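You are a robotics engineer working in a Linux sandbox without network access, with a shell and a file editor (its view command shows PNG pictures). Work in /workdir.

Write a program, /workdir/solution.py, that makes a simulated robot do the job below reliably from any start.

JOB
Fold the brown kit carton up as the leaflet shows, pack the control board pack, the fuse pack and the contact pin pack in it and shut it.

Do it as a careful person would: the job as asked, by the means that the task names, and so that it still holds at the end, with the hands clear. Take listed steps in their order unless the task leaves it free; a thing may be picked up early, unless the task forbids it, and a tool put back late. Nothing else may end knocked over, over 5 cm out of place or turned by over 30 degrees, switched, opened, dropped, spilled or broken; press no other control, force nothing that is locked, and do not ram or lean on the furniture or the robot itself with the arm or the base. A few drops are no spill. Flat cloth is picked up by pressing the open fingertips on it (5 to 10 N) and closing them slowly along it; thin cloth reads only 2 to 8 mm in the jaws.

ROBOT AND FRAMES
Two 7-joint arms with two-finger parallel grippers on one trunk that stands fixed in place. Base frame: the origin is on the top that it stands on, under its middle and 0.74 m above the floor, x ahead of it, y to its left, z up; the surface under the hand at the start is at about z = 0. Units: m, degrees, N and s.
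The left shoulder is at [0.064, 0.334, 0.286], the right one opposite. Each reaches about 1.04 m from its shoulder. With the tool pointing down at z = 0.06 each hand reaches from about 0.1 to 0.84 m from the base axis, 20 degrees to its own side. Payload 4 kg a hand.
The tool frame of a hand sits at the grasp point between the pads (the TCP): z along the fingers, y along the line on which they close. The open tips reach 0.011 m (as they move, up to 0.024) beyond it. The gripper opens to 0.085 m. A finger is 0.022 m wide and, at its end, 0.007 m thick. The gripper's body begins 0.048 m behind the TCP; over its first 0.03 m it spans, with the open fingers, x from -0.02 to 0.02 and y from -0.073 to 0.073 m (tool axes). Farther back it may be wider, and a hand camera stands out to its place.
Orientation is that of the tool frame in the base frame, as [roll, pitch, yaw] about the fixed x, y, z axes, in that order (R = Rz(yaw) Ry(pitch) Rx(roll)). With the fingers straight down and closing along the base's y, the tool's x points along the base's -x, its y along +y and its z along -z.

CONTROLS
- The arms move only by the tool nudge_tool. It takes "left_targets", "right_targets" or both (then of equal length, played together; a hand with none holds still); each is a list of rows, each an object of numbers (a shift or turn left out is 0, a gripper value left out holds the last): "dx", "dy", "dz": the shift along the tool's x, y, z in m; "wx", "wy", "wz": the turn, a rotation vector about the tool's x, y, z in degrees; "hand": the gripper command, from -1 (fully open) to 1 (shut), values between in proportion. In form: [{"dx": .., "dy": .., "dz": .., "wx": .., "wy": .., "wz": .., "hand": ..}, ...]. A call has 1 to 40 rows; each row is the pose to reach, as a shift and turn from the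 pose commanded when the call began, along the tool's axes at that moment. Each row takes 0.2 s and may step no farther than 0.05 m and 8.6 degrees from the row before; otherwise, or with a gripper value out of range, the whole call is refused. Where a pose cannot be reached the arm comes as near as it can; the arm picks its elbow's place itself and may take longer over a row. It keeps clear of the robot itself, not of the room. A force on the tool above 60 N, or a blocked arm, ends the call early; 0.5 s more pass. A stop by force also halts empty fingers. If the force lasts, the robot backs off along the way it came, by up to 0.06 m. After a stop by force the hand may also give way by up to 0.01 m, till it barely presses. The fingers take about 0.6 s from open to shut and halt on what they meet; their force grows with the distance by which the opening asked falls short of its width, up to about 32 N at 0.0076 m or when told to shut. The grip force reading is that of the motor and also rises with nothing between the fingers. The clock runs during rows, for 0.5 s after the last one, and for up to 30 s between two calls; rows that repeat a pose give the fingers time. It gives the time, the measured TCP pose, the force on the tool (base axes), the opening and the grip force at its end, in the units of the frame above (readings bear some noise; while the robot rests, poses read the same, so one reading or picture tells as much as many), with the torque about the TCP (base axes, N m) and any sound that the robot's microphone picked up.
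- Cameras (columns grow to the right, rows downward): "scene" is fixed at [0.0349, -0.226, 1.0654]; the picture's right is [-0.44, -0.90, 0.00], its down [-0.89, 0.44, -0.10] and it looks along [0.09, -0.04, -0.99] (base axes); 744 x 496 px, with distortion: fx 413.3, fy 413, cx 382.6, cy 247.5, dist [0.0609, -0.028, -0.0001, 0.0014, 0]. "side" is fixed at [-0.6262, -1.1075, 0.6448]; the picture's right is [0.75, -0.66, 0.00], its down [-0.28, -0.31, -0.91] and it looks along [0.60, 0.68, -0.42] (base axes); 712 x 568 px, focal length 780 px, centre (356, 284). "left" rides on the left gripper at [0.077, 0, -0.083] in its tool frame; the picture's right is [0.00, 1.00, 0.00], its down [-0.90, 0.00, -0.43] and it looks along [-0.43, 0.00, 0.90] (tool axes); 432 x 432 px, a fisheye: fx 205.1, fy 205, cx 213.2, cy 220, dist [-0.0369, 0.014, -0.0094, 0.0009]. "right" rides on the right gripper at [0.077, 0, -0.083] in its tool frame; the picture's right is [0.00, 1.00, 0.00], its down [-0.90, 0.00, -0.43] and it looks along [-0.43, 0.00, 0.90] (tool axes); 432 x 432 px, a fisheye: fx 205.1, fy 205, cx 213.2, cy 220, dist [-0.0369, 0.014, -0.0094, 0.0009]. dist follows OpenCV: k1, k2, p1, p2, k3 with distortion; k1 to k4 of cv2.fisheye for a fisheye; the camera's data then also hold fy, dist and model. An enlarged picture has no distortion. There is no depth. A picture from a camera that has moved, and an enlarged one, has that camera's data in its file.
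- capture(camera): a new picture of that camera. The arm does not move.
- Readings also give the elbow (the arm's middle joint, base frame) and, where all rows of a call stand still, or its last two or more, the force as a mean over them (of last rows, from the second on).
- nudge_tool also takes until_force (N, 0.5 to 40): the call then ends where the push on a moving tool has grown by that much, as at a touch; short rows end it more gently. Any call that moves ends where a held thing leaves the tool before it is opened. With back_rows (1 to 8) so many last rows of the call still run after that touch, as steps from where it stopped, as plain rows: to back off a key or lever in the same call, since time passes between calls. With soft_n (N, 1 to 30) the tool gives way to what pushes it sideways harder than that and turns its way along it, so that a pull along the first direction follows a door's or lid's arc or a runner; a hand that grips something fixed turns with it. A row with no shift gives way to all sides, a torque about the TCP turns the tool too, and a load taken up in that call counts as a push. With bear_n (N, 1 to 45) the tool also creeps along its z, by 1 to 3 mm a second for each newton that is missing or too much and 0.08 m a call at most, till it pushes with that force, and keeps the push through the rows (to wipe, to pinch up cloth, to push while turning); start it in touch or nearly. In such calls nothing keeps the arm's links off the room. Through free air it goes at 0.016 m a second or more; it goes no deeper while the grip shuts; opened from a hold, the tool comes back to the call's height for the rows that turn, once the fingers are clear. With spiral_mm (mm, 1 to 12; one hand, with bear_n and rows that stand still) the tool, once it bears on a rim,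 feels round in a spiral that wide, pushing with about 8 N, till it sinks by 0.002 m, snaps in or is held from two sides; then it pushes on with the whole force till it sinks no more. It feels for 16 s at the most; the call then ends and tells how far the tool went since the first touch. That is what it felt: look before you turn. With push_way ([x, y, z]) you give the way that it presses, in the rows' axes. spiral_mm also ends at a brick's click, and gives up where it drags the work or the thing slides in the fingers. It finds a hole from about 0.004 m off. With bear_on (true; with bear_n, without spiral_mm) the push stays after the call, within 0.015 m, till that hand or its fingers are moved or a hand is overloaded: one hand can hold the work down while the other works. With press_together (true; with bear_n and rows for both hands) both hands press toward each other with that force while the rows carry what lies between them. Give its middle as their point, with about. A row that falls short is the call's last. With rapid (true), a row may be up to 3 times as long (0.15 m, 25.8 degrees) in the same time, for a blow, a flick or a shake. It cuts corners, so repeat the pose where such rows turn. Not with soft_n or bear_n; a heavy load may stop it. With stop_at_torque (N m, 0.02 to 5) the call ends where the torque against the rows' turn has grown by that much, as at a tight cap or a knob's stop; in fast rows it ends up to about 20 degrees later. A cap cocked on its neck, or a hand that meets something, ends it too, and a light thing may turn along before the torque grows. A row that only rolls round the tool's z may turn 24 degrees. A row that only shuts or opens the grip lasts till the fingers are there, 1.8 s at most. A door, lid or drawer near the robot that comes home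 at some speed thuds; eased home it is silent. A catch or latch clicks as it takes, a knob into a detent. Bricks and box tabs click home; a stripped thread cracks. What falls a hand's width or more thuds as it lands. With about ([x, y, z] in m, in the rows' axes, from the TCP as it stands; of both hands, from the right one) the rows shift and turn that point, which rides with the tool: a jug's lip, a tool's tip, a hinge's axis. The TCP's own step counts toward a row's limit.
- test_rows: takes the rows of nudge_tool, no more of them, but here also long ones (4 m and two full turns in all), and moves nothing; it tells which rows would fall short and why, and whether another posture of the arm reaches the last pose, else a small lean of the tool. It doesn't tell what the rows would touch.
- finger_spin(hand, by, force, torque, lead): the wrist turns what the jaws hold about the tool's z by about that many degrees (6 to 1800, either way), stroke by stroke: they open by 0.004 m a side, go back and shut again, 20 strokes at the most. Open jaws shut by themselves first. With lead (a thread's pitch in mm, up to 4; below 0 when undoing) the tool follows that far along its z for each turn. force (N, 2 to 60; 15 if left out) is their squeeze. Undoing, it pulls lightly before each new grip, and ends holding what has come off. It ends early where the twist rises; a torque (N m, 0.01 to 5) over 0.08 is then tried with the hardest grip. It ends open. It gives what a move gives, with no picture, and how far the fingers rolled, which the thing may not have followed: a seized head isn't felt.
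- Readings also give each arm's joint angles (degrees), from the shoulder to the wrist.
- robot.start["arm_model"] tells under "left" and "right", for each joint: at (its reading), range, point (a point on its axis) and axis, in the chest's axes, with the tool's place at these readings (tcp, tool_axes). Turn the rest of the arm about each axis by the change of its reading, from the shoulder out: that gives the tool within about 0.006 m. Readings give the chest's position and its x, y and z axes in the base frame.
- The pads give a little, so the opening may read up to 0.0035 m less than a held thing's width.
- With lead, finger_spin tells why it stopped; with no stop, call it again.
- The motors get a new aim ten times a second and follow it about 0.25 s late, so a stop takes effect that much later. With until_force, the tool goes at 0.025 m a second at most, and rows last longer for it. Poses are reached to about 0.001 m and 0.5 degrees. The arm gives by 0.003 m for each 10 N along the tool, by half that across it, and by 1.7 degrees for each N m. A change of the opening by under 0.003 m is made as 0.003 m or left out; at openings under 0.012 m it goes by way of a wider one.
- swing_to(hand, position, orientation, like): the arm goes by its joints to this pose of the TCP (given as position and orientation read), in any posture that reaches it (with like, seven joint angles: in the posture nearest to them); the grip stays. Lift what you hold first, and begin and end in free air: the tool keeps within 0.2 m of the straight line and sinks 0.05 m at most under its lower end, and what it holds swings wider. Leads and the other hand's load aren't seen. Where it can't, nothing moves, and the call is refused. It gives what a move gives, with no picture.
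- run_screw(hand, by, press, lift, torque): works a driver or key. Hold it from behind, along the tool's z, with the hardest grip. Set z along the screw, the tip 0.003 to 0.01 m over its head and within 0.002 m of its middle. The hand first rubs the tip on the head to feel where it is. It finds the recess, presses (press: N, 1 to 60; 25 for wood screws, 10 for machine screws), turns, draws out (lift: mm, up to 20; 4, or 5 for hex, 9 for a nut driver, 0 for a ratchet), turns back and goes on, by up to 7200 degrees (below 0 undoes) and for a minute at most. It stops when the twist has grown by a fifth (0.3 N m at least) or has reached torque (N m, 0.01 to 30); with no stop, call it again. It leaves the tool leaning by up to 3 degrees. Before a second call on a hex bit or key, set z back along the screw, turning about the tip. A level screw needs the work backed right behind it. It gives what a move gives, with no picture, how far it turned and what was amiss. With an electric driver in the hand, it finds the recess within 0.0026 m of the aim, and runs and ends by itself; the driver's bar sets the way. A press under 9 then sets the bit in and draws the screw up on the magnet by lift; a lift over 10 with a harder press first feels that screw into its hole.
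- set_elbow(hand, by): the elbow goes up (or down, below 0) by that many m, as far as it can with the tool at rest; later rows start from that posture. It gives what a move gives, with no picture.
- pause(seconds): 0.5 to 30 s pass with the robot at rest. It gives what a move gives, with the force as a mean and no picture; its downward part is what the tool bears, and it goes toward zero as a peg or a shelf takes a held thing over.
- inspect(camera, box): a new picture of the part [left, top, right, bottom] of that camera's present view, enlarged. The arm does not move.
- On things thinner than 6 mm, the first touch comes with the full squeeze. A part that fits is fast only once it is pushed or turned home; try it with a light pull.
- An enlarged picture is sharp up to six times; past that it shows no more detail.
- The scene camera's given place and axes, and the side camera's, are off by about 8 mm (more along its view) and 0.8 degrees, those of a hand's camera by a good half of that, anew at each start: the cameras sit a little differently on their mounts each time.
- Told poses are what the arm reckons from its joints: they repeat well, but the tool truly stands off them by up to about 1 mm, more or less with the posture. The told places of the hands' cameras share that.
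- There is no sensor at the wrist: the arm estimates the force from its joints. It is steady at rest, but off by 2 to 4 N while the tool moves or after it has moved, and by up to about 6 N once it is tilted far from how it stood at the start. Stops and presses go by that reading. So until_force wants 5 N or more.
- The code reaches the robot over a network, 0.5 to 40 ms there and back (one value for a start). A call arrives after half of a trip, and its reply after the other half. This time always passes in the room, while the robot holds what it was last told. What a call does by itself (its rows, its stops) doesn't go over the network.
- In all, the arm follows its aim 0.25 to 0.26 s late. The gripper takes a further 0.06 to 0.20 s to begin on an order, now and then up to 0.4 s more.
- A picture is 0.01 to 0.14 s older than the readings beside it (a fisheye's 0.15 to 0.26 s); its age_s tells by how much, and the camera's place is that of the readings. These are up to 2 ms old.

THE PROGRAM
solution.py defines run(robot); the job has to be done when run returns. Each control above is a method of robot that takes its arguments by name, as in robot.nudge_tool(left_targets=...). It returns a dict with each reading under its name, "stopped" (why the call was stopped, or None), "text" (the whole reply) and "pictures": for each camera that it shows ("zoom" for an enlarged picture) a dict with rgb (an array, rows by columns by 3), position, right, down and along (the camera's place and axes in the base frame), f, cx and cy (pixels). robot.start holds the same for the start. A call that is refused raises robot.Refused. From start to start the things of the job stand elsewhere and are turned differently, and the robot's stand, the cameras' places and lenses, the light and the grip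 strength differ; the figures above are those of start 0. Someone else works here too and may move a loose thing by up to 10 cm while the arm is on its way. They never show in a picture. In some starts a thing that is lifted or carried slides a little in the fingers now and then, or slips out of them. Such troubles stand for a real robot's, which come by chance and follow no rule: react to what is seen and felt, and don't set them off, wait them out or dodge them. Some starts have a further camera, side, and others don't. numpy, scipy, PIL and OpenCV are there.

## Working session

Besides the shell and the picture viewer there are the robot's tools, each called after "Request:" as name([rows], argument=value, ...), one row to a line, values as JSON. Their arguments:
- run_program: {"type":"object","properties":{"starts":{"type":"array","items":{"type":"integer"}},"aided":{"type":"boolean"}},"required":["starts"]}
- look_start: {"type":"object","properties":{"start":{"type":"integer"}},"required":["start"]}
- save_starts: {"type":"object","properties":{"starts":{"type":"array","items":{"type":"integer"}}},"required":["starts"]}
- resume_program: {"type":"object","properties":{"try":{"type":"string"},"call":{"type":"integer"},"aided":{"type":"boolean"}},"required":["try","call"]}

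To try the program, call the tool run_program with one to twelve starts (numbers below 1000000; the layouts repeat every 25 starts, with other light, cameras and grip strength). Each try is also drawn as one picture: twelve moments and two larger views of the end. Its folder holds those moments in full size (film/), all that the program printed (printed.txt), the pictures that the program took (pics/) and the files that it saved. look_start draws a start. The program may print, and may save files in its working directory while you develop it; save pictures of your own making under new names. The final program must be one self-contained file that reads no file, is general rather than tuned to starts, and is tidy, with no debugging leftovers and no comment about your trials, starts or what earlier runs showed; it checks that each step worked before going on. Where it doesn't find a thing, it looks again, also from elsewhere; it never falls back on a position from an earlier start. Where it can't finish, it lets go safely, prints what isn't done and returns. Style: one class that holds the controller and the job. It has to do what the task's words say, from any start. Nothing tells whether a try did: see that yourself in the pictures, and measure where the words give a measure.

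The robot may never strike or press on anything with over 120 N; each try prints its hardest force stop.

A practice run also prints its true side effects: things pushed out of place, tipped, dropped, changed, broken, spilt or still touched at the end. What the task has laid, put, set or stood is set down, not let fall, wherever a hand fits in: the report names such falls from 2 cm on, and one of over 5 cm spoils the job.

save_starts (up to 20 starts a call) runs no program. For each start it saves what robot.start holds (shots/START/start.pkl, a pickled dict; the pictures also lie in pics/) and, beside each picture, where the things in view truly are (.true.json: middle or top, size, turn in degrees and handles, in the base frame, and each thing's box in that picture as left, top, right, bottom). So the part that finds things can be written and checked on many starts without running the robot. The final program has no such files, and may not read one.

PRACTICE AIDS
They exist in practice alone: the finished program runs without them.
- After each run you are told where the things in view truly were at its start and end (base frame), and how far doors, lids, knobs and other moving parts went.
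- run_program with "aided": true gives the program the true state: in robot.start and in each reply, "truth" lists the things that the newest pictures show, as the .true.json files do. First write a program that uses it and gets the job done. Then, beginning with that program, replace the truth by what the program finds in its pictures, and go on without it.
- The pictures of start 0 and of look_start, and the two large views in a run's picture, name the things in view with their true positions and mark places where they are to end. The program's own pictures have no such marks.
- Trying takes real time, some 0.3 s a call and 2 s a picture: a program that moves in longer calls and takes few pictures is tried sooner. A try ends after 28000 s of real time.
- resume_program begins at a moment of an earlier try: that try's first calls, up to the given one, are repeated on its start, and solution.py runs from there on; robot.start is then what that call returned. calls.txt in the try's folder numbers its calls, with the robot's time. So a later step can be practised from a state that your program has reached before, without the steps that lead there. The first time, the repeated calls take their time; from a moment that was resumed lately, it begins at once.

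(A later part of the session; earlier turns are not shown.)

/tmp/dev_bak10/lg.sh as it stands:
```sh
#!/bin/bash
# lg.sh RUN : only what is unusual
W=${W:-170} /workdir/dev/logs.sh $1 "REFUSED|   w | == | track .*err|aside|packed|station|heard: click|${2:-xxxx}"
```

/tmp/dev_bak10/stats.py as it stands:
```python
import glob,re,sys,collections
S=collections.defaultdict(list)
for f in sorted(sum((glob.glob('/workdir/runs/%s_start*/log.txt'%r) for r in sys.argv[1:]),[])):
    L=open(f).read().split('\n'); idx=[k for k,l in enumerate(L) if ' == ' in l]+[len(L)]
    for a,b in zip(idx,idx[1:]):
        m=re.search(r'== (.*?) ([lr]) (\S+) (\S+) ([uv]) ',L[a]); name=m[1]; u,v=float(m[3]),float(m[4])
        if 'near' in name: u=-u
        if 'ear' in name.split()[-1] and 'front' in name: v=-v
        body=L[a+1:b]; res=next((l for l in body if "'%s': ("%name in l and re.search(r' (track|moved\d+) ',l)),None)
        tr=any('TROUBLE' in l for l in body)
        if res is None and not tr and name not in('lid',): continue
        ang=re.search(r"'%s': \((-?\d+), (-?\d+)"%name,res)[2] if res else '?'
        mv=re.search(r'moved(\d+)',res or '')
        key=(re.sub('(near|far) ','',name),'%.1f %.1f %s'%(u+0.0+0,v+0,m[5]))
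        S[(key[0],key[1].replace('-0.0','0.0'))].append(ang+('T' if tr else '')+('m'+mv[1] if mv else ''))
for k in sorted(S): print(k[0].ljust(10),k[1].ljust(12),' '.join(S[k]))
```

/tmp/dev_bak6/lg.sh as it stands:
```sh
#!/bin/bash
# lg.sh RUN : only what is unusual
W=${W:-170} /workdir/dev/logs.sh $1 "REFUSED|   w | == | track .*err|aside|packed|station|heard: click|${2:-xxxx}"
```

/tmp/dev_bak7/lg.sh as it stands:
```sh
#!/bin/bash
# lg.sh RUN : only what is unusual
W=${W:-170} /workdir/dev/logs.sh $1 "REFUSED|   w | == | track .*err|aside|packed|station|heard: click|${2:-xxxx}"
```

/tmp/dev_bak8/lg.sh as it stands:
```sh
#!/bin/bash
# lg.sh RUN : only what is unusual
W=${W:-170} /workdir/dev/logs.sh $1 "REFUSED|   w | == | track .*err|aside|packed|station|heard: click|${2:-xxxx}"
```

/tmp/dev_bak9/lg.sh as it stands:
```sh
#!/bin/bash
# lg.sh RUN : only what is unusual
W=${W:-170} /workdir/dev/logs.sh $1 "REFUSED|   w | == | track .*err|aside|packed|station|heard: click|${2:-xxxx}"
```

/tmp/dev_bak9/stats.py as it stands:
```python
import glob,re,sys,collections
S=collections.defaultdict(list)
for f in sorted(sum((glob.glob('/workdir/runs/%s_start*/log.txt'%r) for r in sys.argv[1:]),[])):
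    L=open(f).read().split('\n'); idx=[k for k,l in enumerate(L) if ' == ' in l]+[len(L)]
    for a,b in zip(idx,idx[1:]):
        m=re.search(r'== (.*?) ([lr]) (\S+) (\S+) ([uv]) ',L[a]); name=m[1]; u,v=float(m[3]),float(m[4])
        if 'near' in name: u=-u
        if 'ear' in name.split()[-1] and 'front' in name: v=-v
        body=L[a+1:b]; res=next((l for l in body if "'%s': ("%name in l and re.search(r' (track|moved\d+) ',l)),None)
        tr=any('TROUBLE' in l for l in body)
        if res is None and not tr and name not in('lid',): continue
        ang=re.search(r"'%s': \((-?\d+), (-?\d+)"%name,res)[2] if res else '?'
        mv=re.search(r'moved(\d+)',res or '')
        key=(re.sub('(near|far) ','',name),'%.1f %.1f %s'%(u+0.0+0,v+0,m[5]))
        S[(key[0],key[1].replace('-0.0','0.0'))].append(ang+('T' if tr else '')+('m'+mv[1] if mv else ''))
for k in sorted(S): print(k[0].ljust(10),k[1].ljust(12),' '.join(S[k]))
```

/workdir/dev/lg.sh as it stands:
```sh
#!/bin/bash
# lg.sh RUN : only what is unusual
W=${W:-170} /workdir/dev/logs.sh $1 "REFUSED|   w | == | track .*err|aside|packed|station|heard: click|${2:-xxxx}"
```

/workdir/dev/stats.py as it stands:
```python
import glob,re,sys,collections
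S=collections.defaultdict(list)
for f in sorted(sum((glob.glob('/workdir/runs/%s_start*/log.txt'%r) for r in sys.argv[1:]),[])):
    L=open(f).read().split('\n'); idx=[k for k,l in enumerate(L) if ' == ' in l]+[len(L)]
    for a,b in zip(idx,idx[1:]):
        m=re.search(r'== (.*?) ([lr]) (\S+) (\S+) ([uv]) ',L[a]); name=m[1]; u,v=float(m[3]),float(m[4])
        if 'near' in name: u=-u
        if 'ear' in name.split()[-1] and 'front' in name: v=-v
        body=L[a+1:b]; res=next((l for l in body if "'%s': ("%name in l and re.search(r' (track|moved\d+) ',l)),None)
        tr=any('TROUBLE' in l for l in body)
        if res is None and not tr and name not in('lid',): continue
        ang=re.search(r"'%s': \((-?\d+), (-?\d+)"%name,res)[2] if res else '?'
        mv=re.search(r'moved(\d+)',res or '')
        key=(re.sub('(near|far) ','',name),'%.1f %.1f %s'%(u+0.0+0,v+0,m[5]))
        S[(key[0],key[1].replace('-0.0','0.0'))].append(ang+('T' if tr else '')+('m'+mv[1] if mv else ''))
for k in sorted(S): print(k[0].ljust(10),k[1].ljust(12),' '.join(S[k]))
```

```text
truly, at the start (base frame, m): brown kit carton middle [0.151, -0.158, 0.002], turned 177.0 degrees; control board pack middle [0.261, -0.596, 0.01], turned 170.0 degrees; brown kit carton inside top [0.151, -0.159, 0.003], turned 177.0 degrees; fuse pack middle [0.097, -0.561, 0.009], turned -22.0 degrees; contact pin pack middle [0.071, 0.087, 0.009], turned -2.0 degrees; brown kit carton left front ear middle [0.273, -0.062, 0.002], turned to -0.0 degrees (shut 90.0, open 0.0); leaflet middle [0.382, -0.257, 0.133], turned -92.0 degrees; brown kit carton left side middle [0.267, -0.164, 0.002], turned to 0.0 degrees (shut 90.0, open 0.0); brown kit carton inner wall middle [0.16, -0.003, 0.002], turned to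 0.0 degrees (shut 90.0, open 0.0); brown kit carton wall top middle [0.159, -0.03, 0.002], turned to -0.0 degrees (shut 90.0, open 0.0); brown kit carton front wall middle [0.157, -0.057, 0.002], turned to -0.0 degrees (shut 90.0, open 0.0); clipboard middle [0.46, 0.23, 0.009], turned -87.0 degrees; brown kit carton left back ear middle [0.261, -0.264, 0.002], turned to 0.0 degrees (shut 90.0, open 0.0); brown kit carton lid flap middle [0.135, -0.445, 0.002], turned to 0.0 degrees (shut 90.0, open 0.0); brown kit carton back wall middle [0.146, -0.258, 0.002], turned to -0.0 degrees (shut 90.0, open 0.0); brown kit carton right front ear middle [0.042, -0.049, 0.002], turned to -0.0 degrees (shut 90.0, open 0.0)
truly, at the end (base frame, m): brown kit carton middle [0.191, -0.125, 0.002], turned -180.0 degrees; control board pack middle [0.159, -0.115, 0.013], turned -90.0 degrees; brown kit carton inside top [0.191, -0.127, 0.003], turned -180.0 degrees; fuse pack middle [0.225, -0.172, 0.012], turned 0.0 degrees; contact pin pack middle [0.23, -0.105, 0.012], turned -90.0 degrees; leaflet middle [0.379, -0.253, 0.133], turned -91.0 degrees; brown kit carton left front ear middle [0.253, -0.052, 0.026], turned to 89.6 degrees (shut 90.0, open 0.0); brown kit carton left back ear middle [0.255, -0.199, 0.026], turned to 89.6 degrees (shut 90.0, open 0.0); brown kit carton lid middle [0.191, -0.133, 0.046], turned to 94.9 degrees (shut 90.0, open 0.0); brown kit carton back wall middle [0.191, -0.203, 0.026], turned to 87.5 degrees (shut 90.0, open 0.0); brown kit carton left side middle [0.282, -0.125, 0.026], turned to 89.7 degrees (shut 90.0, open 0.0); brown kit carton left lid wing middle [0.278, -0.13, 0.028], turned to 89.8 degrees (shut 90.0, open 0.0); brown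 kit carton wall top middle [0.191, -0.052, 0.05], turned to 80.7 degrees (shut 90.0, open 0.0); brown kit carton right back ear middle [0.126, -0.199, 0.026], turned to 89.5 degrees (shut 90.0, open 0.0); clipboard middle [0.464, 0.238, 0.009], turned -89.0 degrees; brown kit carton front wall middle [0.191, -0.049, 0.026], turned to 89.5 degrees (shut 90.0, open 0.0)
truly, parts that move: brown kit carton left front ear turns from 90 (shut) to 0 (open) degrees: -0 at the start, -55.3 to 145.8 on the way, 89.6 at the end; brown kit carton left side turns from 90 (shut) to 0 (open) degrees: 0 at the start, 0 to 153.8 on the way, 89.7 at the end; brown kit carton inner wall turns from 90 (shut) to 0 (open) degrees: 0 at the start, 0 to 126.1 on the way, 98.4 at the end; brown kit carton wall top turns from 90 (shut) to 0 (open) degrees: -0 at the start, -0 to 81.6 on the way, 80.7 at the end; brown kit carton front wall turns from 90 (shut) to 0 (open) degrees: -0 at the start, -2.6 to 90.5 on the way, 89.5 at the end; brown kit carton left back ear turns from 90 (shut) to 0 (open) degrees: 0 at the start, -55.3 to 145.7 on the way, 89.6 at the end; brown kit carton lid flap turns from 90 (shut) to 0 (open) degrees: 0 at the start, 0 to 103.7 on the way, 84.8 at the end; brown kit carton back wall turns from 90 (shut) to 0 (open) degrees: -0 at the start, -3.6 to 90.5 on the way, 87.5 at the end

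start 113: the program ran to its end; ended at 1255 s after 784 calls; force stops 0; side effects: none; picture: runs/081_start113/film.png
truly, at the start (base frame, m): brown kit carton middle [0.077, -0.156, 0.002], turned 171.0 degrees; control board pack middle [0.238, -0.563, 0.01], turned -147.0 degrees; brown kit carton inside top [0.077, -0.158, 0.003], turned 171.0 degrees; fuse pack middle [0.132, -0.721, 0.009], turned -96.0 degrees; contact pin pack middle [0.173, 0.132, 0.009], turned 113.0 degrees; leaflet middle [0.48, -0.316, 0.133], turned -87.0 degrees; tape dispenser middle [0.53, -0.73, 0.036], turned -80.0 degrees; clipboard middle [0.46, 0.23, 0.009], turned -87.0 degrees; brown kit carton left lid wing middle [0.148, -0.37, 0.002], turned to 0.0 degrees (shut 90.0, open 0.0); brown kit carton left back ear middle [0.174, -0.274, 0.002], turned to 0.0 degrees (shut 90.0, open 0.0); brown kit carton left front ear middle [0.208, -0.074, 0.002], turned to -0.0 degrees (shut 90.0, open 0.0)
truly, at the end (base frame, m): brown kit carton middle [0.239, -0.114, 0.002], turned -179.0 degrees; brown kit carton inside top [0.239, -0.116, 0.003], turned -179.0 degrees; fuse pack middle [0.275, -0.165, 0.012], turned 1.0 degrees; contact pin pack middle [0.278, -0.095, 0.012], turned 91.0 degrees; brown kit carton wall top middle [0.238, -0.041, 0.05], turned to 87.8 degrees (shut 90.0, open 0.0); brown kit carton lid middle [0.239, -0.121, 0.048], turned to 94.1 degrees (shut 90.0, open 0.0); brown kit carton front wall middle [0.238, -0.037, 0.026], turned to 89.4 degrees (shut 90.0, open 0.0); brown kit carton left front ear middle [0.3, -0.04, 0.026], turned to 89.6 degrees (shut 90.0, open 0.0); brown kit carton inner wall middle [0.238, -0.044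, 0.026], turned to 91.4 degrees (shut 90.0, open 0.0); brown kit carton back wall middle [0.24, -0.192, 0.026], turned to 87.5 degrees (shut 90.0, open 0.0); brown kit carton lid flap middle [0.238, -0.049, 0.026], turned to 85.6 degrees (shut 90.0, open 0.0); brown kit carton left back ear middle [0.305, -0.187, 0.026], turned to 89.5 degrees (shut 90.0, open 0.0); brown kit carton left lid wing middle [0.326, -0.117, 0.029], turned to 90.0 degrees (shut 90.0, open 0.0); brown kit carton left side middle [0.331, -0.113, 0.026], turned to 89.5 degrees (shut 90.0, open 0.0); brown kit carton right back ear middle [0.175, -0.188, 0.026], turned to 89.5 degrees (shut 90.0, open 0.0); brown kit carton right front ear middle [0.175, -0.042, 0.026], turned to 89.6 degrees (shut 90.0, open 0.0)
truly, parts that move: brown kit carton left lid wing turns from 90 (shut) to 0 (open) degrees: 0 at the start, 0 to 164.7 on the way, 90 at the end; brown kit carton left back ear turns from 90 (shut) to 0 (open) degrees: 0 at the start, -59.9 to 144.7 on the way, 89.5 at the end; brown kit carton left front ear turns from 90 (shut) to 0 (open) degrees: -0 at the start, -59.9 to 144.7 on the way, 89.6 at the end; brown kit carton inner wall turns from 90 (shut) to 0 (open) degrees: 0 at the start, 0 to 125 on the way, 91.4 at the end; brown kit carton left side turns from 90 (shut) to 0 (open) degrees: 0 at the start, 0 to 155.1 on the way, 89.5 at the end; brown kit carton wall top turns from 90 (shut) to 0 (open) degrees: -0 at the start, -0 to 89.6 on the way, 87.8 at the end; brown kit carton back wall turns from 90 (shut) to 0 (open) degrees: -0 at the start, -4.2 to 90.5 on the way, 87.5 at the end; brown kit carton front wall turns from 90 (shut) to 0 (open) degrees: -0 at the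 start, -0.8 to 90.6 on the way, 89.4 at the end

start 122: the program ran to its end; ended at 1474 s after 946 calls; force stops 0; side effects: none; picture: runs/081_start122/film.png
truly, at the start (base frame, m): brown kit carton middle [0.07, -0.162, 0.002], turned -162.0 degrees; control board pack middle [0.161, -0.562, 0.01], turned -57.0 degrees; brown kit carton inside top [0.071, -0.163, 0.003], turned -162.0 degrees; fuse pack middle [0.059, -0.558, 0.009], turned -135.0 degrees; contact pin pack middle [0.023, 0.196, 0.009], turned -175.0 degrees; leaflet middle [0.396, -0.15, 0.133], turned -75.0 degrees; brown kit carton left lid wing middle [0.233, -0.318, 0.002], turned to 0.0 degrees (shut 90.0, open 0.0); brown kit carton lid flap middle [0.16, -0.434, 0.002], turned to 0.0 degrees (shut 90.0, open 0.0); tape dispenser middle [0.53, -0.73, 0.036], turned -80.0 degrees; clipboard middle [0.46, 0.23, 0.009], turned -87.0 degrees; brown kit carton lid middle [0.132, -0.348, 0.002], turned to 0.0 degrees (shut 90.0, open 0.0); brown kit carton left back ear middle [0.211, -0.221, 0.002], turned to 0.0 degrees (shut 90.0, open 0.0)
truly, at the end (base frame, m): brown kit carton middle [0.194, -0.168, 0.002], turned -168.0 degrees; control board pack middle [0.158, -0.162, 0.013], turned 103.0 degrees; brown kit carton inside top [0.195, -0.17, 0.003], turned -168.0 degrees; fuse pack middle [0.237, -0.21, 0.012], turned 12.0 degrees; contact pin pack middle [0.227, -0.14, 0.012], turned -78.0 degrees; leaflet middle [0.407, -0.146, 0.133], turned -77.0 degrees; brown kit carton wall top middle [0.179, -0.096, 0.05], turned to 84.7 degrees (shut 90.0, open 0.0); brown kit carton left front ear middle [0.24, -0.083, 0.026], turned to 89.6 degrees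 (shut 90.0, open 0.0); brown kit carton lid middle [0.196, -0.175, 0.046], turned to 95.1 degrees (shut 90.0, open 0.0); brown kit carton left lid wing middle [0.28, -0.155, 0.028], turned to 90.4 degrees (shut 90.0, open 0.0); brown kit carton left side middle [0.284, -0.149, 0.026], turned to 89.7 degrees (shut 90.0, open 0.0); brown kit carton inner wall middle [0.18, -0.1, 0.027], turned to 94.4 degrees (shut 90.0, open 0.0); brown kit carton front wall middle [0.178, -0.093, 0.026], turned to 89.4 degrees (shut 90.0, open 0.0); brown kit carton lid flap middle [0.181, -0.104, 0.023], turned to 84.6 degrees (shut 90.0, open 0.0); brown kit carton left back ear middle [0.273, -0.226, 0.026], turned to 89.4 degrees (shut 90.0, open 0.0); brown kit carton right front ear middle [0.118, -0.109, 0.026], turned to 89.6 degrees (shut 90.0, open 0.0)
truly, parts that move: brown kit carton left lid wing turns from 90 (shut) to 0 (open) degrees: 0 at the start, 0 to 163.5 on the way, 90.4 at the end; brown kit carton lid flap turns from 90 (shut) to 0 (open) degrees: 0 at the start, 0 to 107.4 on the way, 84.6 at the end; brown kit carton lid turns from 90 (shut) to 0 (open) degrees: 0 at the start, -0.6 to 95.1 on the way, 95.1 at the end; brown kit carton left back ear turns from 90 (shut) to 0 (open) degrees: 0 at the start, -55.2 to 146.6 on the way, 89.4 at the end; brown kit carton left side turns from 90 (shut) to 0 (open) degrees: 0 at the start, 0 to 153.7 on the way, 89.7 at the end; brown kit carton left front ear turns from 90 (shut) to 0 (open) degrees: -0 at the start, -55.3 to 146.6 on the way, 89.6 at the end; brown kit carton back wall turns from 90 (shut) to 0 (open) degrees: -0 at the start, -3.7 to 90.5 on the way, 87.6 at the end; brown kit carton right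 back ear turns from 90 (shut) to 0 (open) degrees: 0 at the start, -51.7 to 144.5 on the way, 89.4 at the end
```

```bash
cd /workdir/dev; cp -r /workdir/dev /tmp/dev_bak11; W=190 ./lg.sh 081 | head -150
```

```text
--- runs/081_start102
#53 t104 c22 survey [ 0.137 -0.155] -6 err [-0.4 -0.8] -0.0 shots13
#67 t132 c22 leaflet from [ 0.336 -0.329] -4.7 aim [ 0.41 -0.337] 0.0 seen [ 0.396 -0.334] -0.1 true [ 0.396 -0.333] 0.0 tilt 0
#106 t192 c28 moved25 [ 0.208 -0.099] -8 err [-0.6 0.7] -0.2 
#120 t207 c29 moved12 [ 0.237 -0.09 ] -5 err [-0.4 0. ] -0.3 
#135 t223 c30 moved7 [ 0.242 -0.085] -3 err [-0. -0.2] -0.1 
#203 t338 c50 moved7 [ 0.233 -0.07 ] -1 err [ 0.4 -0.2] -0.4 
#218 t353 c51 moved6 [ 0.229 -0.07 ] -1 err [ 0.1 -0.3] -0.4 
#313 t505 c61 moved6 [ 0.235 -0.074] -3 err [-0.9 -1.5] 0.1 {nfe (85, 86)} 
#331 t536 c67 moved5 [ 0.253 -0.082] -2 err [-0. -0.4] -0.2 
#481 t788 c83 moved7 [0.246 0.02 ] 1 err [0.1 0.4] -0.2 
#531 t866 c90 moved5 [0.243 0.037] 1 err [ 0.5 -0.9] -0.2 {flap (50, 50)} 
#662 t1089 c111 moved8 [ 0.197 -0.006] 1 err [-0.5 -0.6] -0.2 
 #688 nudge_tool [stopped in row 3 (left hand) the held thing left the tool; the commanded pose is now the measured one]
#693 t1140 c125 moved8 [ 0.247 -0.11 ] 0 err [ 1.3 -0.8] -0.0 
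 #864 t1399 c154 l tip [ 28.2 -71.3 56.3] lag [-0.1 -0.8 0.4] F [ 2. -3. 0.] w 0.0 
#877 t1414 c155 moved6 [ 0.241 -0.113] 1 err [-1.2 -0.4] 0.1 {back (87, 87), lid (91, 94), flap (91, 86), fwing (97, 90)} 
#892 t1439 c157 leaflet from [ 0.396 -0.334] -0.1 aim [ 0.336 -0.329] -4.7 seen [ 0.331 -0.328] -3.4 true [ 0.331 -0.328] -3.0 tilt 0
#893 t1440 c157 END
--- runs/081_start104
#50 t94 c20 survey [0.196 0.115] 12 err [0.3 0. ] 0.0 shots13
 pack err fuse left [2.5 2.8] 0.5
#105 t190 c31 moved11 [ 0.213 -0.005] 2 err [ 0.5 -0. ] -0.2 
#145 t260 c43 moved5 [ 0.214 -0.147] 2 err [ 0.6 -0.3] -0.1 
#177 t289 c44 moved7 [ 0.23 -0.164] 2 err [ 1. -0.] -0.4 
#356 t563 c65 moved22 [0.247 0.034] -0 err [0.3 0.9] -0.2 
 pack err fuse left [-0.1 0.9] -2.8
 pack err fuse left [-0.6 0.5] -2.0
 #832 t1308 c127 l tip [ 30.2 -72. 55.5] lag [ 0.2 -1.5 -0.1] F [-0. -3. 3.] w 0.0 
#845 t1322 c127 moved6 [ 0.24 -0.154] 1 err [-2.3 0. ] -0.3 {back (88, 88), lid (91, 94), flap (91, 86)} 
#847 t1324 c127 END
--- runs/081_start105
#47 t91 c22 survey [ 0.224 -0.134] -3 err [-0.8 0.2] -0.2 shots13
#108 t194 c28 moved6 [ 0.239 -0.075] -1 err [-0.2 2. ] -0.3 
 #668 t1106 c95 r tip [ 28.5 -71.5 56. ] lag [ 0.2 -1. 0.1] F [ 1. -5. -2.] w 0.0 
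#681 t1120 c96 moved5 [0.243 0.073] -1 err [-1.1 0.7] -0.1 {back (89, 88), lid (90, 94), flap (91, 86)} 
#683 t1122 c96 END
--- runs/081_start106
#51 t98 c20 survey [ 0.15 -0.149] -9 err [-0.9 0.9] -0.3 shots13
 #66 swing_to [heard thud, stopped (right hand) the held thing left the tool; the commanded pose is now the measured one]
#70 t142 c34 pack not seen pin [scene]
#111 t197 c36 moved28 [0.16 0.066] 5 err [-0.9 1.6] -0.2 
#126 t214 c37 moved13 [0.15 0.098] 1 err [-0.3 0. ] -0.1 
#140 t227 c38 moved6 [0.149 0.108] 1 err [-0.3 -0. ] -0.1 
#154 t252 c51 moved9 [0.129 0.083] -1 err [ 0.4 -0.2] -0.1 
#221 t364 c68 moved22 [0.163 0.093] 3 err [-1.1 1.3] -0.2 
#235 t380 c69 moved10 [0.183 0.102] 8 err [-1. 1.4] -0.3 
#349 t553 c81 moved13 [0.211 0.004] 6 err [-1.7 0.9] -0.3 
#363 t567 c82 moved6 [ 0.211 -0.007] 3 err [-1. 0.9] -0.3 
#546 t855 c100 moved8 [ 0.211 -0.005] 3 err [0.5 0.6] -0.1 {flap (47, 51)} 
#610 t955 c114 moved14 [0.183 0.035] -4 err [1. 0.4] -0.1 
#629 t981 c115 moved6 [0.166 0.074] 1 err [0.8 3.4] -0.3 
#680 t1092 c131 moved9 [ 0.235 -0.116] -3 err [1.2 1.1] -0.4 
 #847 t1344 c158 l tip [ 28.8 -71.8 55.7] lag [ 0.3 -1.3 -0.2] F [-1. -3. 4.] w 0.0 
#860 t1358 c159 moved7 [ 0.241 -0.117] 1 err [-2.1 1. ] -0.2 {back (87, 88), lid (91, 93), flap (91, 87), fwing (96, 90)} 
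#862 t1360 c159 END
--- runs/081_start108
#53 t108 c21 survey [ 0.102 -0.155] 6 err [-0. -1.3] -0.3 shots13
#67 t142 c22 leaflet from [ 0.292 -0.188] 12.8 aim [ 0.41 -0.167] 0.0 seen [ 0.396 -0.165] 0.1 true [ 0.396 -0.162] 0.0 tilt 0
#104 t206 c35 moved19 [ 0.156 -0.061] -4 err [ 0.6 -0.1] 0.3 
#118 t220 c37 moved7 [ 0.177 -0.046] -3 err [-0.2 -0.8] -0.2 
#181 t322 c55 moved16 [ 0.219 -0.075] 0 err [ 0.5 -1.4] -0.4 
 #243 nudge_tool [stopped in row 21 (left hand) the arm was blocked; the commanded pose is now the measured one]
 #243 t412 c62 l tip [ 58.1 -106.9 26.3] lag [0. 0. 0.] F [-2. 0. 2.] w 0.0 SHORT
#243 t412 c62 TROUBLE a hand was stopped on its way
#248 t415 c62 BADVISION moved36 [ 0.22 -0.107] 2 err [ 0.1 -0.9] -0.3 {ffe (2, 26)} 
#598 t952 c106 moved6 [0.24 0.002] 0 err [ 2.1 -1.5] -0.4 {flap (44, 44)} 
#622 t994 c111 moved7 [0.212 0.029] 3 err [2.6 0.4] -0.7 
 #666 nudge_tool [stopped in row 3 (right hand) the held thing left the tool; the commanded pose is now the measured one]
#671 t1072 c118 moved8 [0.195 0.074] 4 err [0.4 1. ] -0.2 
#734 t1173 c129 moved5 [ 0.196 -0.002] 2 err [ 0.5 -1.2] -0.2 
#821 t1305 c147 low route 0.32 None [ 0.05 -0.64] [ 0.29 -0.05]
 pack err fuse right [ 0.1 -0.4] -2.2
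 #896 t1415 c153 l tip [ 28.1 -72.6 56.8] lag [-0.4 -2. 0.9] F [ 0. -3. 2.] w 0.0 
#909 t1430 c154 moved5 [0.263 0.008] -1 err [ 0. -0.7] -0.2 {back (88, 88), lid (90, 94), flap (91, 86)} 
#927 t1455 c155 moved14 [ 0.143 -0.008] -0 err [2.7 0.1] 0.1 {lid (89, 95), flap (91, 85)} 
#944 t1487 c157 leaflet from [ 0.396 -0.165] 0.1 aim [ 0.292 -0.188] 12.8 seen [ 0.285 -0.187] 13.5 true [ 0.285 -0.186] 14.0 tilt 0
#945 t1488 c157 END
--- runs/081_start110
#64 t123 c21 survey [ 0.034 -0.142] 3 err [-0.6 -1.2] -0.2 shots13
#79 t152 c22 leaflet from [ 0.234 -0.127] -3.4 aim [ 0.315 -0.132] -0.0 seen [ 0.299 -0.136] 0.4 true [ 0.3 -0.134] 0.0 tilt 0
#97 t191 c23 leaflet from [ 0.299 -0.136] 0.4 aim [ 0.309 -0.432] 0.0 seen [ 0.294 -0.428] -0.2 true [ 0.293 -0.426] -1.0 tilt 0
#113 t218 c26 moved14 [ 0.17 -0.084] -6 err [-0.7 -1.5] -0.2 
#127 t237 c27 moved7 [ 0.177 -0.066] -9 err [-0.2 -2.4] 0.1 
#193 t342 c38 moved9 [ 0.178 -0.13 ] -12 err [-0. -0.6] -0.3 
#279 t466 c49 moved7 [ 0.17 -0.076] -9 err [-0.7 -0.5] -0.1 
#340 t561 c58 moved6 [ 0.218 -0.083] -18 err [ 0.2 -0.6] -0.2 
#526 t883 c87 moved8 [0.204 0.022] -11 err [ 0. -0.6] -0.2 
#637 t1066 c100 moved22 [0.176 0.034] -7 err [-0.2 -2.1] -0.2 
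#651 t1080 c101 moved13 [0.164 0.036] -4 err [ 0.8 -1.8] -0.3 
#666 t1096 c102 moved7 [0.158 0.037] -2 err [ 1.1 -1.9] -0.3 
#740 t1224 c117 moved45 [0.216 0.025] -7 err [ 2. -1.8] -0.8 
#754 t1246 c118 moved7 [0.264 0.012] -18 err [ 1.2 -0.5] 0.2 
#839 t1356 c133 moved9 [ 0.228 -0.058] -14 err [ 0.9 -0.6] -0.1 {back (28, 35), lid (7, -1)} 
#850 t1374 c139 low route 0.32 None [ 0.18 -0.57] [ 0.2 -0.03]
#878 t1422 c146 low route 0.32 None [-0.01 -0.6 ] [ 0.25 -0.11]
#904 t1466 c152 low route 0.32 None [-0. 0.18] [ 0.27 -0.05]
#931 t1504 c158 moved7 [ 0.23 -0.042] -12 err [0.5 0.5] -0.0 {lid (7, -1)} 
 #970 t1558 c160 l tip [ 43.2 -71.7 55.9] lag [-0.3 -1.2 -0. ] F [-0. -0. 4.] w 0.0 
#1001 t1598 c163 moved26 [ 0.125 -0.137] 1 err [ 1.8 -1.2] -0.0 {lid (89, 95), flap (91, 85)} 
#1032 t1650 c165 leaflet from [ 0.294 -0.428] -0.2 aim [ 0.234 -0.127] -3.4 seen [ 0.227 -0.128] -1.6 true [ 0.228 -0.128] -2.0 tilt 0
#1033 t1651 c165 END
--- runs/081_start111
#49 t96 c21 survey [ 0.151 -0.158] -3 err [-0. -1.4] -0.0 shots13
#63 t126 c21 leaflet from [ 0.286 -0.254] -1.7 aim [ 0.415 -0.257] -0.0 seen [ 0.406 -0.256] 0.2 true [ 0.406 -0.255] 0.0 tilt 0
#101 t202 c42 moved8 [ 0.173 -0.058] -3 err [ 0.3 -0.2] 0.1 
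#179 t322 c55 moved12 [ 0.223 -0.064] 1 err [-0.1 -2.2] 0.2 
#194 t336 c56 moved10 [ 0.229 -0.064] 3 err [-0.1 -2.5] 0.1 
#209 t351 c57 moved10 [ 0.234 -0.071] 2 err [-0.1 -2.2] -0.0 
#518 t851 c93 moved5 [0.242 0.039] 0 err [ 1.8 -2.1] -0.1 {flap (47, 46)} 
#636 t1056 c117 moved5 [ 0.234 -0.113] -0 err [ 1.2 -0.7] 0.2 
#707 t1164 c133 low route 0.32 None [ 0.27 -0.6 ] [ 0.21 -0.11]
#733 t1209 c144 low route 0.32 None [ 0.1 -0.56] [0.26 0.06]
 pack err fuse scene [-0.1 -3.9] -5.6
#779 t1280 c147 pack not seen pin [scene]
 #849 t1379 c154 l tip [ 28.7 -71.8 55.9] lag [ 0.3 -1.3 -0. ] F [ 0. -5. 4.] w 0.0 
#879 t1413 c156 moved6 [ 0.191 -0.126] 0 err [ 1.9 -1.7] 0.1 {lid (89, 95), flap (91, 85)} 
#894 t1440 c157 leaflet from [ 0.406 -0.256] 0.2 aim [ 0.292 -0.254] -1.6 seen [ 0.3 -0.256] -1.0 true [ 0.283 -0.251] -1.0 tilt 0
#895 t1441 c157 END
--- runs/081_start113
#48 t102 c20 survey [ 0.077 -0.156] -9 err [-0.7 -0.8] -0.1 shots13
#81 t163 c26 moved31 [ 0.177 -0.061] -12 err [-1.1 0.6] -0.1 
#95 t180 c27 moved21 [ 0.207 -0.053] -9 err [-1.3 -0.6] -0.1 
#109 t198 c29 moved11 [ 0.213 -0.048] -5 err [-1.1 -1. ] -0.1 
#123 t212 c30 moved6 [ 0.213 -0.045] -3 err [-1. -1.1] -0.1 
#554 t904 c95 moved7 [0.168 0.075] 3 err [1.6 0.9] -0.3 
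#601 t992 c110 moved7 [ 0.235 -0.116] -1 err [0.8 0.3] 0.1 
 pack err fuse right [ 0.4 -0.1] 2.3
 #769 t1239 c137 l tip [ 28.1 -72.2 55.8] lag [-0.3 -1.7 -0.1] F [-1. -5. 0.] w 0.0 
#782 t1253 c138 moved6 [ 0.239 -0.114] 1 err [-0.6 -0.1] -0.0 {back (89, 88), lid (90, 94), flap (91, 86), fwing (97, 90)} 
#784 t1255 c138 END
--- runs/081_start114
#56 t106 c21 survey [0.109 0.172] -14 err [-0.8 -0.3] -0.1 shots13
#107 t192 c29 moved48 [ 0.223 -0.006] -9 err [-1.2 -1.3] 0.2 
#121 t209 c30 moved13 [ 0.231 -0.07 ] -6 err [-0.7 0.3] 0.2 
#561 t960 c102 moved10 [0.251 0.144] -1 err [-1.2 0.6] -0.3 
 #726 t1194 c122 r tip [ 30.4 -72. 55.5] lag [ 0.4 -1.5 -0.1] F [-1. -4. 1.] w 0.0 
#739 t1209 c123 moved5 [0.245 0.154] -2 err [-1.5 0.7] 0.2 {back (88, 88), lid (90, 94), flap (91, 86)} 
#741 t1210 c123 END
--- runs/081_start120
#52 t105 c21 survey [ 0.087 -0.152] -4 err [-0.5 -1.4] 0.1 shots13
#67 t135 c22 leaflet from [ 0.253 -0.157] 7.5 aim [ 0.36 -0.144] 0.0 seen [ 0.342 -0.148] 0.3 true [ 0.344 -0.147] 0.0 tilt 0
#85 t171 c23 leaflet from [ 0.342 -0.148] 0.3 aim [ 0.354 -0.374] 0.0 seen [ 0.339 -0.368] -0.2 true [ 0.338 -0.368] 0.0 tilt 0
#124 t233 c28 moved24 [ 0.164 -0.062] -9 err [-0.8 0.5] -0.0 
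#139 t251 c29 moved13 [ 0.19 -0.048] -6 err [-1. -0.9] 0.0 
#204 t364 c50 moved19 [ 0.237 -0.027] -13 err [-1. -0.9] 0.0 
#218 t379 c51 moved8 [ 0.249 -0.034] -18 err [-1.3 -1.2] 0.0 
#261 t448 c56 moved5 [ 0.258 -0.037] -20 err [-0.3 -0.3] 0.1 {nside (89, 89), nfe (-25, -24), nbe (-24, -24)} 
#301 t514 c63 moved19 [ 0.22 -0.023] -8 err [-0.5 -1.6] -0.1 
#315 t530 c64 moved8 [ 0.205 -0.024] -3 err [-0.6 -1.2] -0.2 
```

View /workdir/runs/081_start108/film.png

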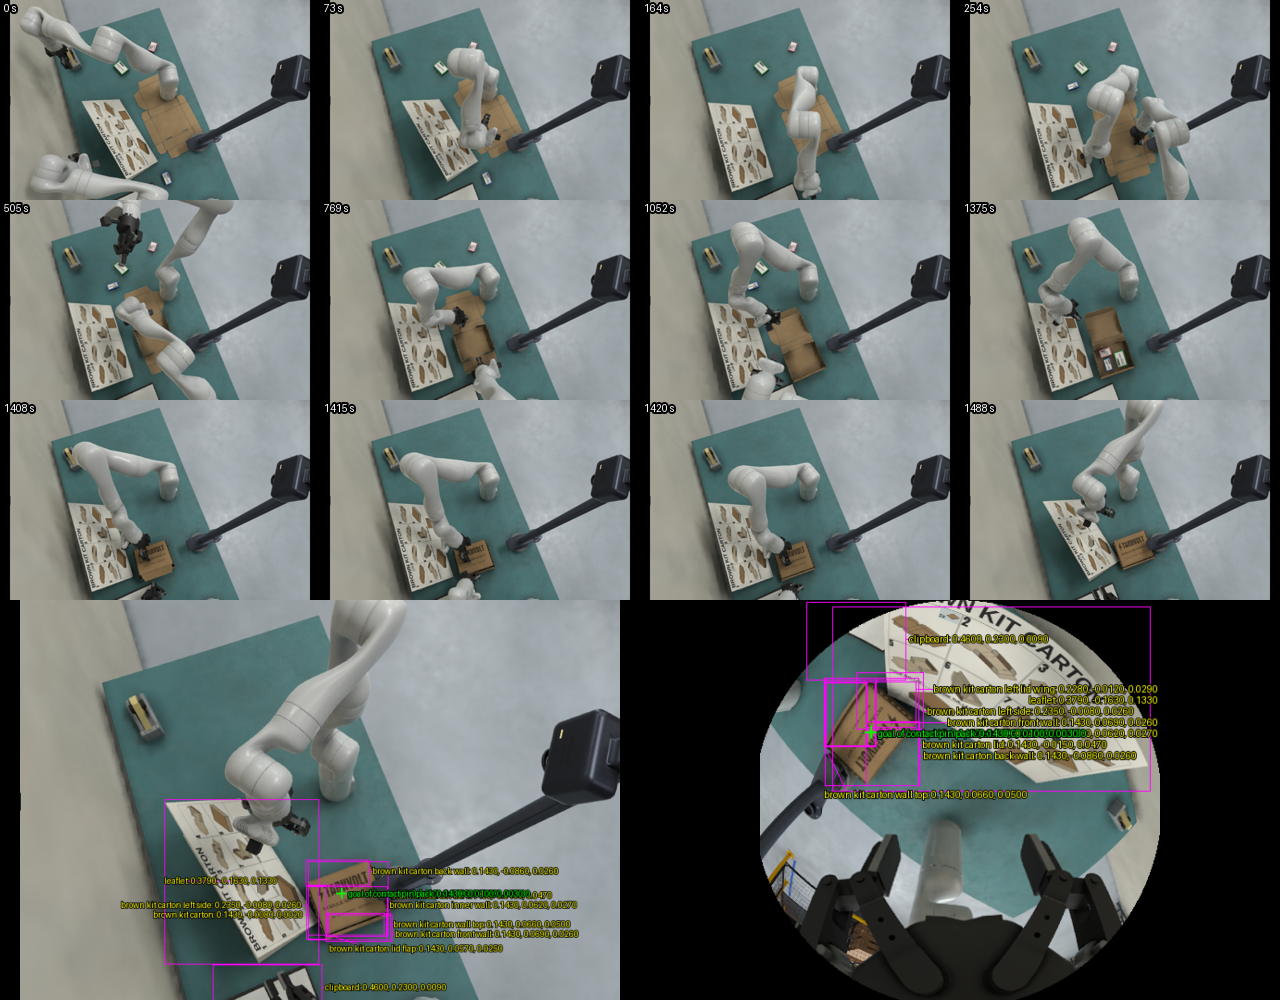

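```bash
cd /workdir/dev; W=190 ./lg.sh 081 | tail -n +151 | grep -v " moved[0-9] " ; grep -h "Stopped\|TROUBLE\|BADVISION\|FAILED\|thud" ../runs/081_*/log.txt | cut -c1-170; python3 stats.py 081
```

```text
#723 t1197 c141 moved11 [0.272 0.005] -14 err [-0.3 0. ] 0.3 
#810 t1324 c158 low route 0.32 None [ 0.12 -0.59] [ 0.29 -0.06]
#836 t1367 c163 low route 0.32 None [ 0.35 -0.66] [0.31 0.01]
 #888 t1442 c166 l tip [ 30. -72. 56.] lag [-0.1 -1.4 0.4] F [ 1. -6. -0.] w 0.0 
#918 t1482 c168 moved36 [0.12 0.13] -13 err [-1.2 -0.3] -0.1 {lid (88, 95), flap (91, 85)} 
#949 t1531 c169 leaflet from [ 0.339 -0.368] -0.2 aim [ 0.253 -0.157] 7.5 seen [ 0.25 -0.164] 9.4 true [ 0.25 -0.161] 9.0 tilt 0
#950 t1532 c170 END
--- runs/081_start122
#61 t104 c22 survey [ 0.07 -0.162] 18 err [ 0.9 -0.3] -0.1 shots13
#75 t137 c23 leaflet from [ 0.304 -0.174] 15.2 aim [ 0.393 -0.154] 3.0 seen [ 0.379 -0.154] 2.8 true [ 0.378 -0.153] 3.0 tilt 0
#88 t156 c24 leaflet from [ 0.379 -0.154] 2.8 aim [ 0.415 -0.149] 0.0 seen [ 0.4 -0.146] -0.4 true [ 0.399 -0.145] 0.0 tilt 0
 pack err pin scene [ 8.2 -2.7] -1.3
#133 t239 c40 moved19 [ 0.167 -0.072] 9 err [ 0.7 -0.5] -0.1 
#243 t399 c59 moved13 [ 0.221 -0.073] 2 err [ 0.9 -0.7] -0.1 
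 #896 t1404 c155 l tip [ 30.3 -72.3 55.5] lag [ 0.2 -1.7 -0.1] F [ 2. -4. 2.] w 0.0 
#945 t1473 c159 leaflet from [ 0.4 -0.146] -0.4 aim [ 0.323 -0.169] 12.1 seen [ 0.315 -0.169] 13.2 true [ 0.313 -0.168] 13.0 tilt 0
#946 t1474 c159 END
--- runs/081_start150
#71 t150 c22 survey [ 0.041 -0.162] -18 err [0.8 0.2] 0.3 shots13
#107 t213 c32 moved19 [ 0.072 -0.092] -14 err [0.7 0.8] -0.1 
#121 t233 c33 moved29 [0.153 0.07 ] -1 err [0.5 0.6] 0.1 
#136 t250 c34 moved16 [0.151 0.096] -0 err [ 0.6 -1. ] -0.1 
#232 t391 c55 moved23 [0.162 0.101] 2 err [0.2 1.5] -0.1 
#246 t407 c56 moved13 [0.181 0.11 ] 6 err [0. 1.4] -0.1 
#995 t1539 c184 moved12 [0.198 0.055] 2 err [0.9 0.5] -0.4 
 pack err fuse right [0.1 1.1] -2.5
 #1130 t1737 c198 l tip [ 27.6 -71.5 57.6] lag [ 0.5 -1.1 0.8] F [-1. -7. 2.] w 0.0 
#1145 t1753 c199 END
  #66 swing_to ['heard: thud', 'stopped (right hand): the held thing left the tool; the commanded pose is now the measured one']
#243 t412 c62 TROUBLE a hand was stopped on its way
#248 t415 c62 BADVISION moved36 [ 0.22  -0.107] 2 err [ 0.1 -0.9] -0.3 {'far front ear': (2, 26)} 
#254 t422 c64 BADVISION track [ 0.22  -0.107] 2 err [ 0.6 -1.4] -0.3 {'far front ear': (2, 26)} 
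#261 t428 c64 BADVISION track [ 0.22  -0.107] 2 err [-0.3 -1.3] -0.2 {'far front ear': (2, 26)} 
back       0.0 -0.3 u   38 37 37
back       0.0 0.3 u    38 36 37 37 37 36 34 38 36
back ear   0.0 -0.2 v   84
back ear   0.0 0.0 v    84 84 84 84 85 83 84 84 84 84 84 84 85 85 84 84
back ear   0.2 0.0 u    84 85 84
back ear   0.2 0.0 v    83 84 83 84
flap       0.0 0.2 u    50m5 54 55 44m6 46m5 54 44m7
flap       0.0 0.4 u    51m8 52 48 50 49
front      0.0 -0.1 u   48 48 49 48 48 48 48 48 48 48 48 49
front ear  0.0 0.0 v    84 84 84 83 26 84 85 85 84 83 84 85 85 83
front ear  0.2 0.0 v    86m6 83 85 26Tm36 86 85 85 86 85 85
front ear  0.4 0.0 v    80
inner      -0.2 0.0 v   66
inner      0.0 -0.1 u   49 43 15 39 44 46 49 42 40 41 42 40
inner      0.0 0.0 v    68 66 15 65 68 68 66 67 63 63
inner      0.2 0.0 v    67
lid        -0.2 -0.3 v  -11 94m5
lid        -0.4 -0.3 v  0 94m6 94m5 93m7 -1 94 94m6 0 94m5 94m6
rim        -0.2 -0.1 v  85 90
rim        0.0 -0.1 v   88 28 89 84 85 82 89 87 86 86
side       0.1 0.0 v    89 90 90 88 89 90 90 89 90 88 90 90 89 89 90 89 88 90 90 89m5 89 89 91 89
wing       0.1 0.0 v    97 98 96 96 96 95 96 95 97 96 97 94 96 97 97 97 96 96 97 97 96 96 96 96
```

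```bash
cd /workdir; sed -n '/^#5[0-9] /,/^#111 /p' runs/081_start106/log.txt | cut -c1-200; sed -n 60,72p runs/081_start106/calls.txt | cut -c1-330; echo; grep -n "#2[2-6][0-9] " runs/081_start108/log.txt | cut -c1-200; sed -n 240,246p runs/081_start108/calls.txt | cut -c1-300; tail -n 8 runs/081_start108/log.txt | cut -c1-200
```

```text
#51 t98 c20  survey [ 0.15  -0.149] -9 err [-0.9  0.9] -0.3  shots13
#51 t98 c31 station far side [0.15  0.115] 0 
  #66 swing_to ['heard: thud', 'stopped (right hand): the held thing left the tool; the commanded pose is now the measured one']
#70 t142 c34 pack not seen pin ['scene']
#96 t175 c35 aside pin [ 0.32 -0.51]
#111 t197 c36  moved28 [0.16  0.066] 5 err [-0.9  1.6] -0.2  
60 127.4 s nudge_tool
61 129.0 s nudge_tool
62 130.6 s nudge_tool
63 132.6 s swing_to
64 134.3 s swing_to
65 136.6 s swing_to
66 138.7 s swing_to
67 139.7 s swing_to
68 140.7 s swing_to
69 141.7 s pause
70 141.7 s capture
71 142.7 s swing_to
72 144.6 s swing_to

12:#225 t386 c59  track [ 0.235 -0.074] 1 err [ 0.2 -0.7] -0.4 {'near side': (89, 88), 'near front ear': (-25, -23), 'near back ear': (-24, -23)} 
13:#225 t386 c61 == far front ear l 0.2 -0.0 v c0.8 pin 0.00,0.10 -0.3 0.0 v c0.6
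14:  #243 nudge_tool ['stopped in row 21 (left hand): the arm was blocked; the commanded pose is now the measured one']
15:  #243 t412 c62 l tip [  58.1 -106.9   26.3] lag [0. 0. 0.] F [-2.  0.  2.] w 0.0 SHORT
16:#243 t412 c62 TROUBLE a hand was stopped on its way
17:#248 t415 c62 BADVISION moved36 [ 0.22  -0.107] 2 err [ 0.1 -0.9] -0.3 {'far front ear': (2, 26)} 
18:#248 t415 c63 == far front ear l 0.0 0.0 v c0.4 pin 0.00,0.10 -0.3 0.0 v c1.1
19:#254 t422 c64 BADVISION track [ 0.22  -0.107] 2 err [ 0.6 -1.4] -0.3 {'far front ear': (2, 26)} 
20:#261 t428 c64 BADVISION track [ 0.22  -0.107] 2 err [-0.3 -1.3] -0.2 {'far front ear': (2, 26)} 
21:#269 t445 c64  track [ 0.22  -0.107] 2 err [-0.5 -0.7] -0.2 {'far front ear': (85, 85)} 
22:#269 t445 c66 == far back ear l 0.0 0.0 v c0.5 pin 0.00,-0.10 0.5 0.0 u c1.8
240 404.0 s pause
241 404.0 s capture
242 406.4 s nudge_tool
243 411.6 s nudge_tool
244 413.3 s nudge_tool
245 414.3 s pause
246 414.3 s capture
   w [87, 86, 91] [-0.9 -4.5] 1.1   #900 t1419 c153 r tip [16.5 35.7 48.1] lag [-0.1 -0.4  1.1] F [-0.  0.  3.] w 0.0852 
   w [88, 93, 87] [-0.9 -6. ] 1.2   #902 t1420 c153 r tip [17.7 32.4 39.8] lag [ 0.2 -0.4  0.9] F [-0.  1.  5.] w 0.0852 
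   w [88, 94, 86] [-0.9 -6. ] 1.2   #905 t1428 c153 r tip [ 17.6  37.9 126.5] lag [ 0.1  0.  -0. ] F [-1. -1.  2.] w 0.0852 
#909 t1430 c154  moved5 [0.263 0.008] -1 err [ 0.  -0.7] -0.2 {'back': (88, 88), 'lid': (90, 94), 'flap': (91, 86)} 
#919 t1444 c155  track [0.263 0.008] -1 err [ 2.4 -0.1] -0.2 {'flap': (91, 86)} 
#927 t1455 c155  moved14 [ 0.143 -0.008] -0 err [2.7 0.1] 0.1 {'lid': (89, 95), 'flap': (91, 85)} 
#944 t1487 c157 leaflet from [ 0.396 -0.165] 0.1 aim [ 0.292 -0.188] 12.8 seen [ 0.285 -0.187] 13.5 true [ 0.285 -0.186] 14.0 tilt 0
#945 t1488 c157 END
```

```bash
cd /workdir; ls | head -50; ls dev/*.png | head -40; grep -l "inspect" runs/00[1-5]*/calls.txt | head; ls runs/001*/pics runs/002*/pics 2>/dev/null | head -30
```

```text
__pycache__
dev
pics
runs
shots
solution.py
start0
dev/blank.png
dev/s1.png
dev/s2.png
runs/004_start18/calls.txt
runs/002_start1/pics:
000_left.json
000_left.png
000_right.json
000_right.png
000_scene.json
000_scene.png
000_side.json
000_side.png
```

```bash
cd /workdir; ls runs | head -12; ls runs/004_start18/pics pics runs/003*/pics | head -60; cat runs/004_start18/calls.txt | head -30
```

```text
002_start1
004_start18
005_start5
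006_start5
007_start5
008_start5
009_start5
010_start24
011_start10
012_start24
013_start5
014_start5
pics:

runs/004_start18/pics:
000_left.json
000_left.png
000_right.json
000_right.png
000_scene.json
000_scene.png
000_side.json
000_side.png
001_zoom.json
001_zoom.png
002_zoom.json
002_zoom.png
003_zoom.json
003_zoom.png
004_zoom.json
004_zoom.png
005_zoom.json
005_zoom.png
1 0.1 s inspect
2 0.3 s inspect
3 0.5 s inspect
4 0.8 s inspect
5 1.1 s inspectls: cannot access 'runs/003*/pics': No such file or directory
```

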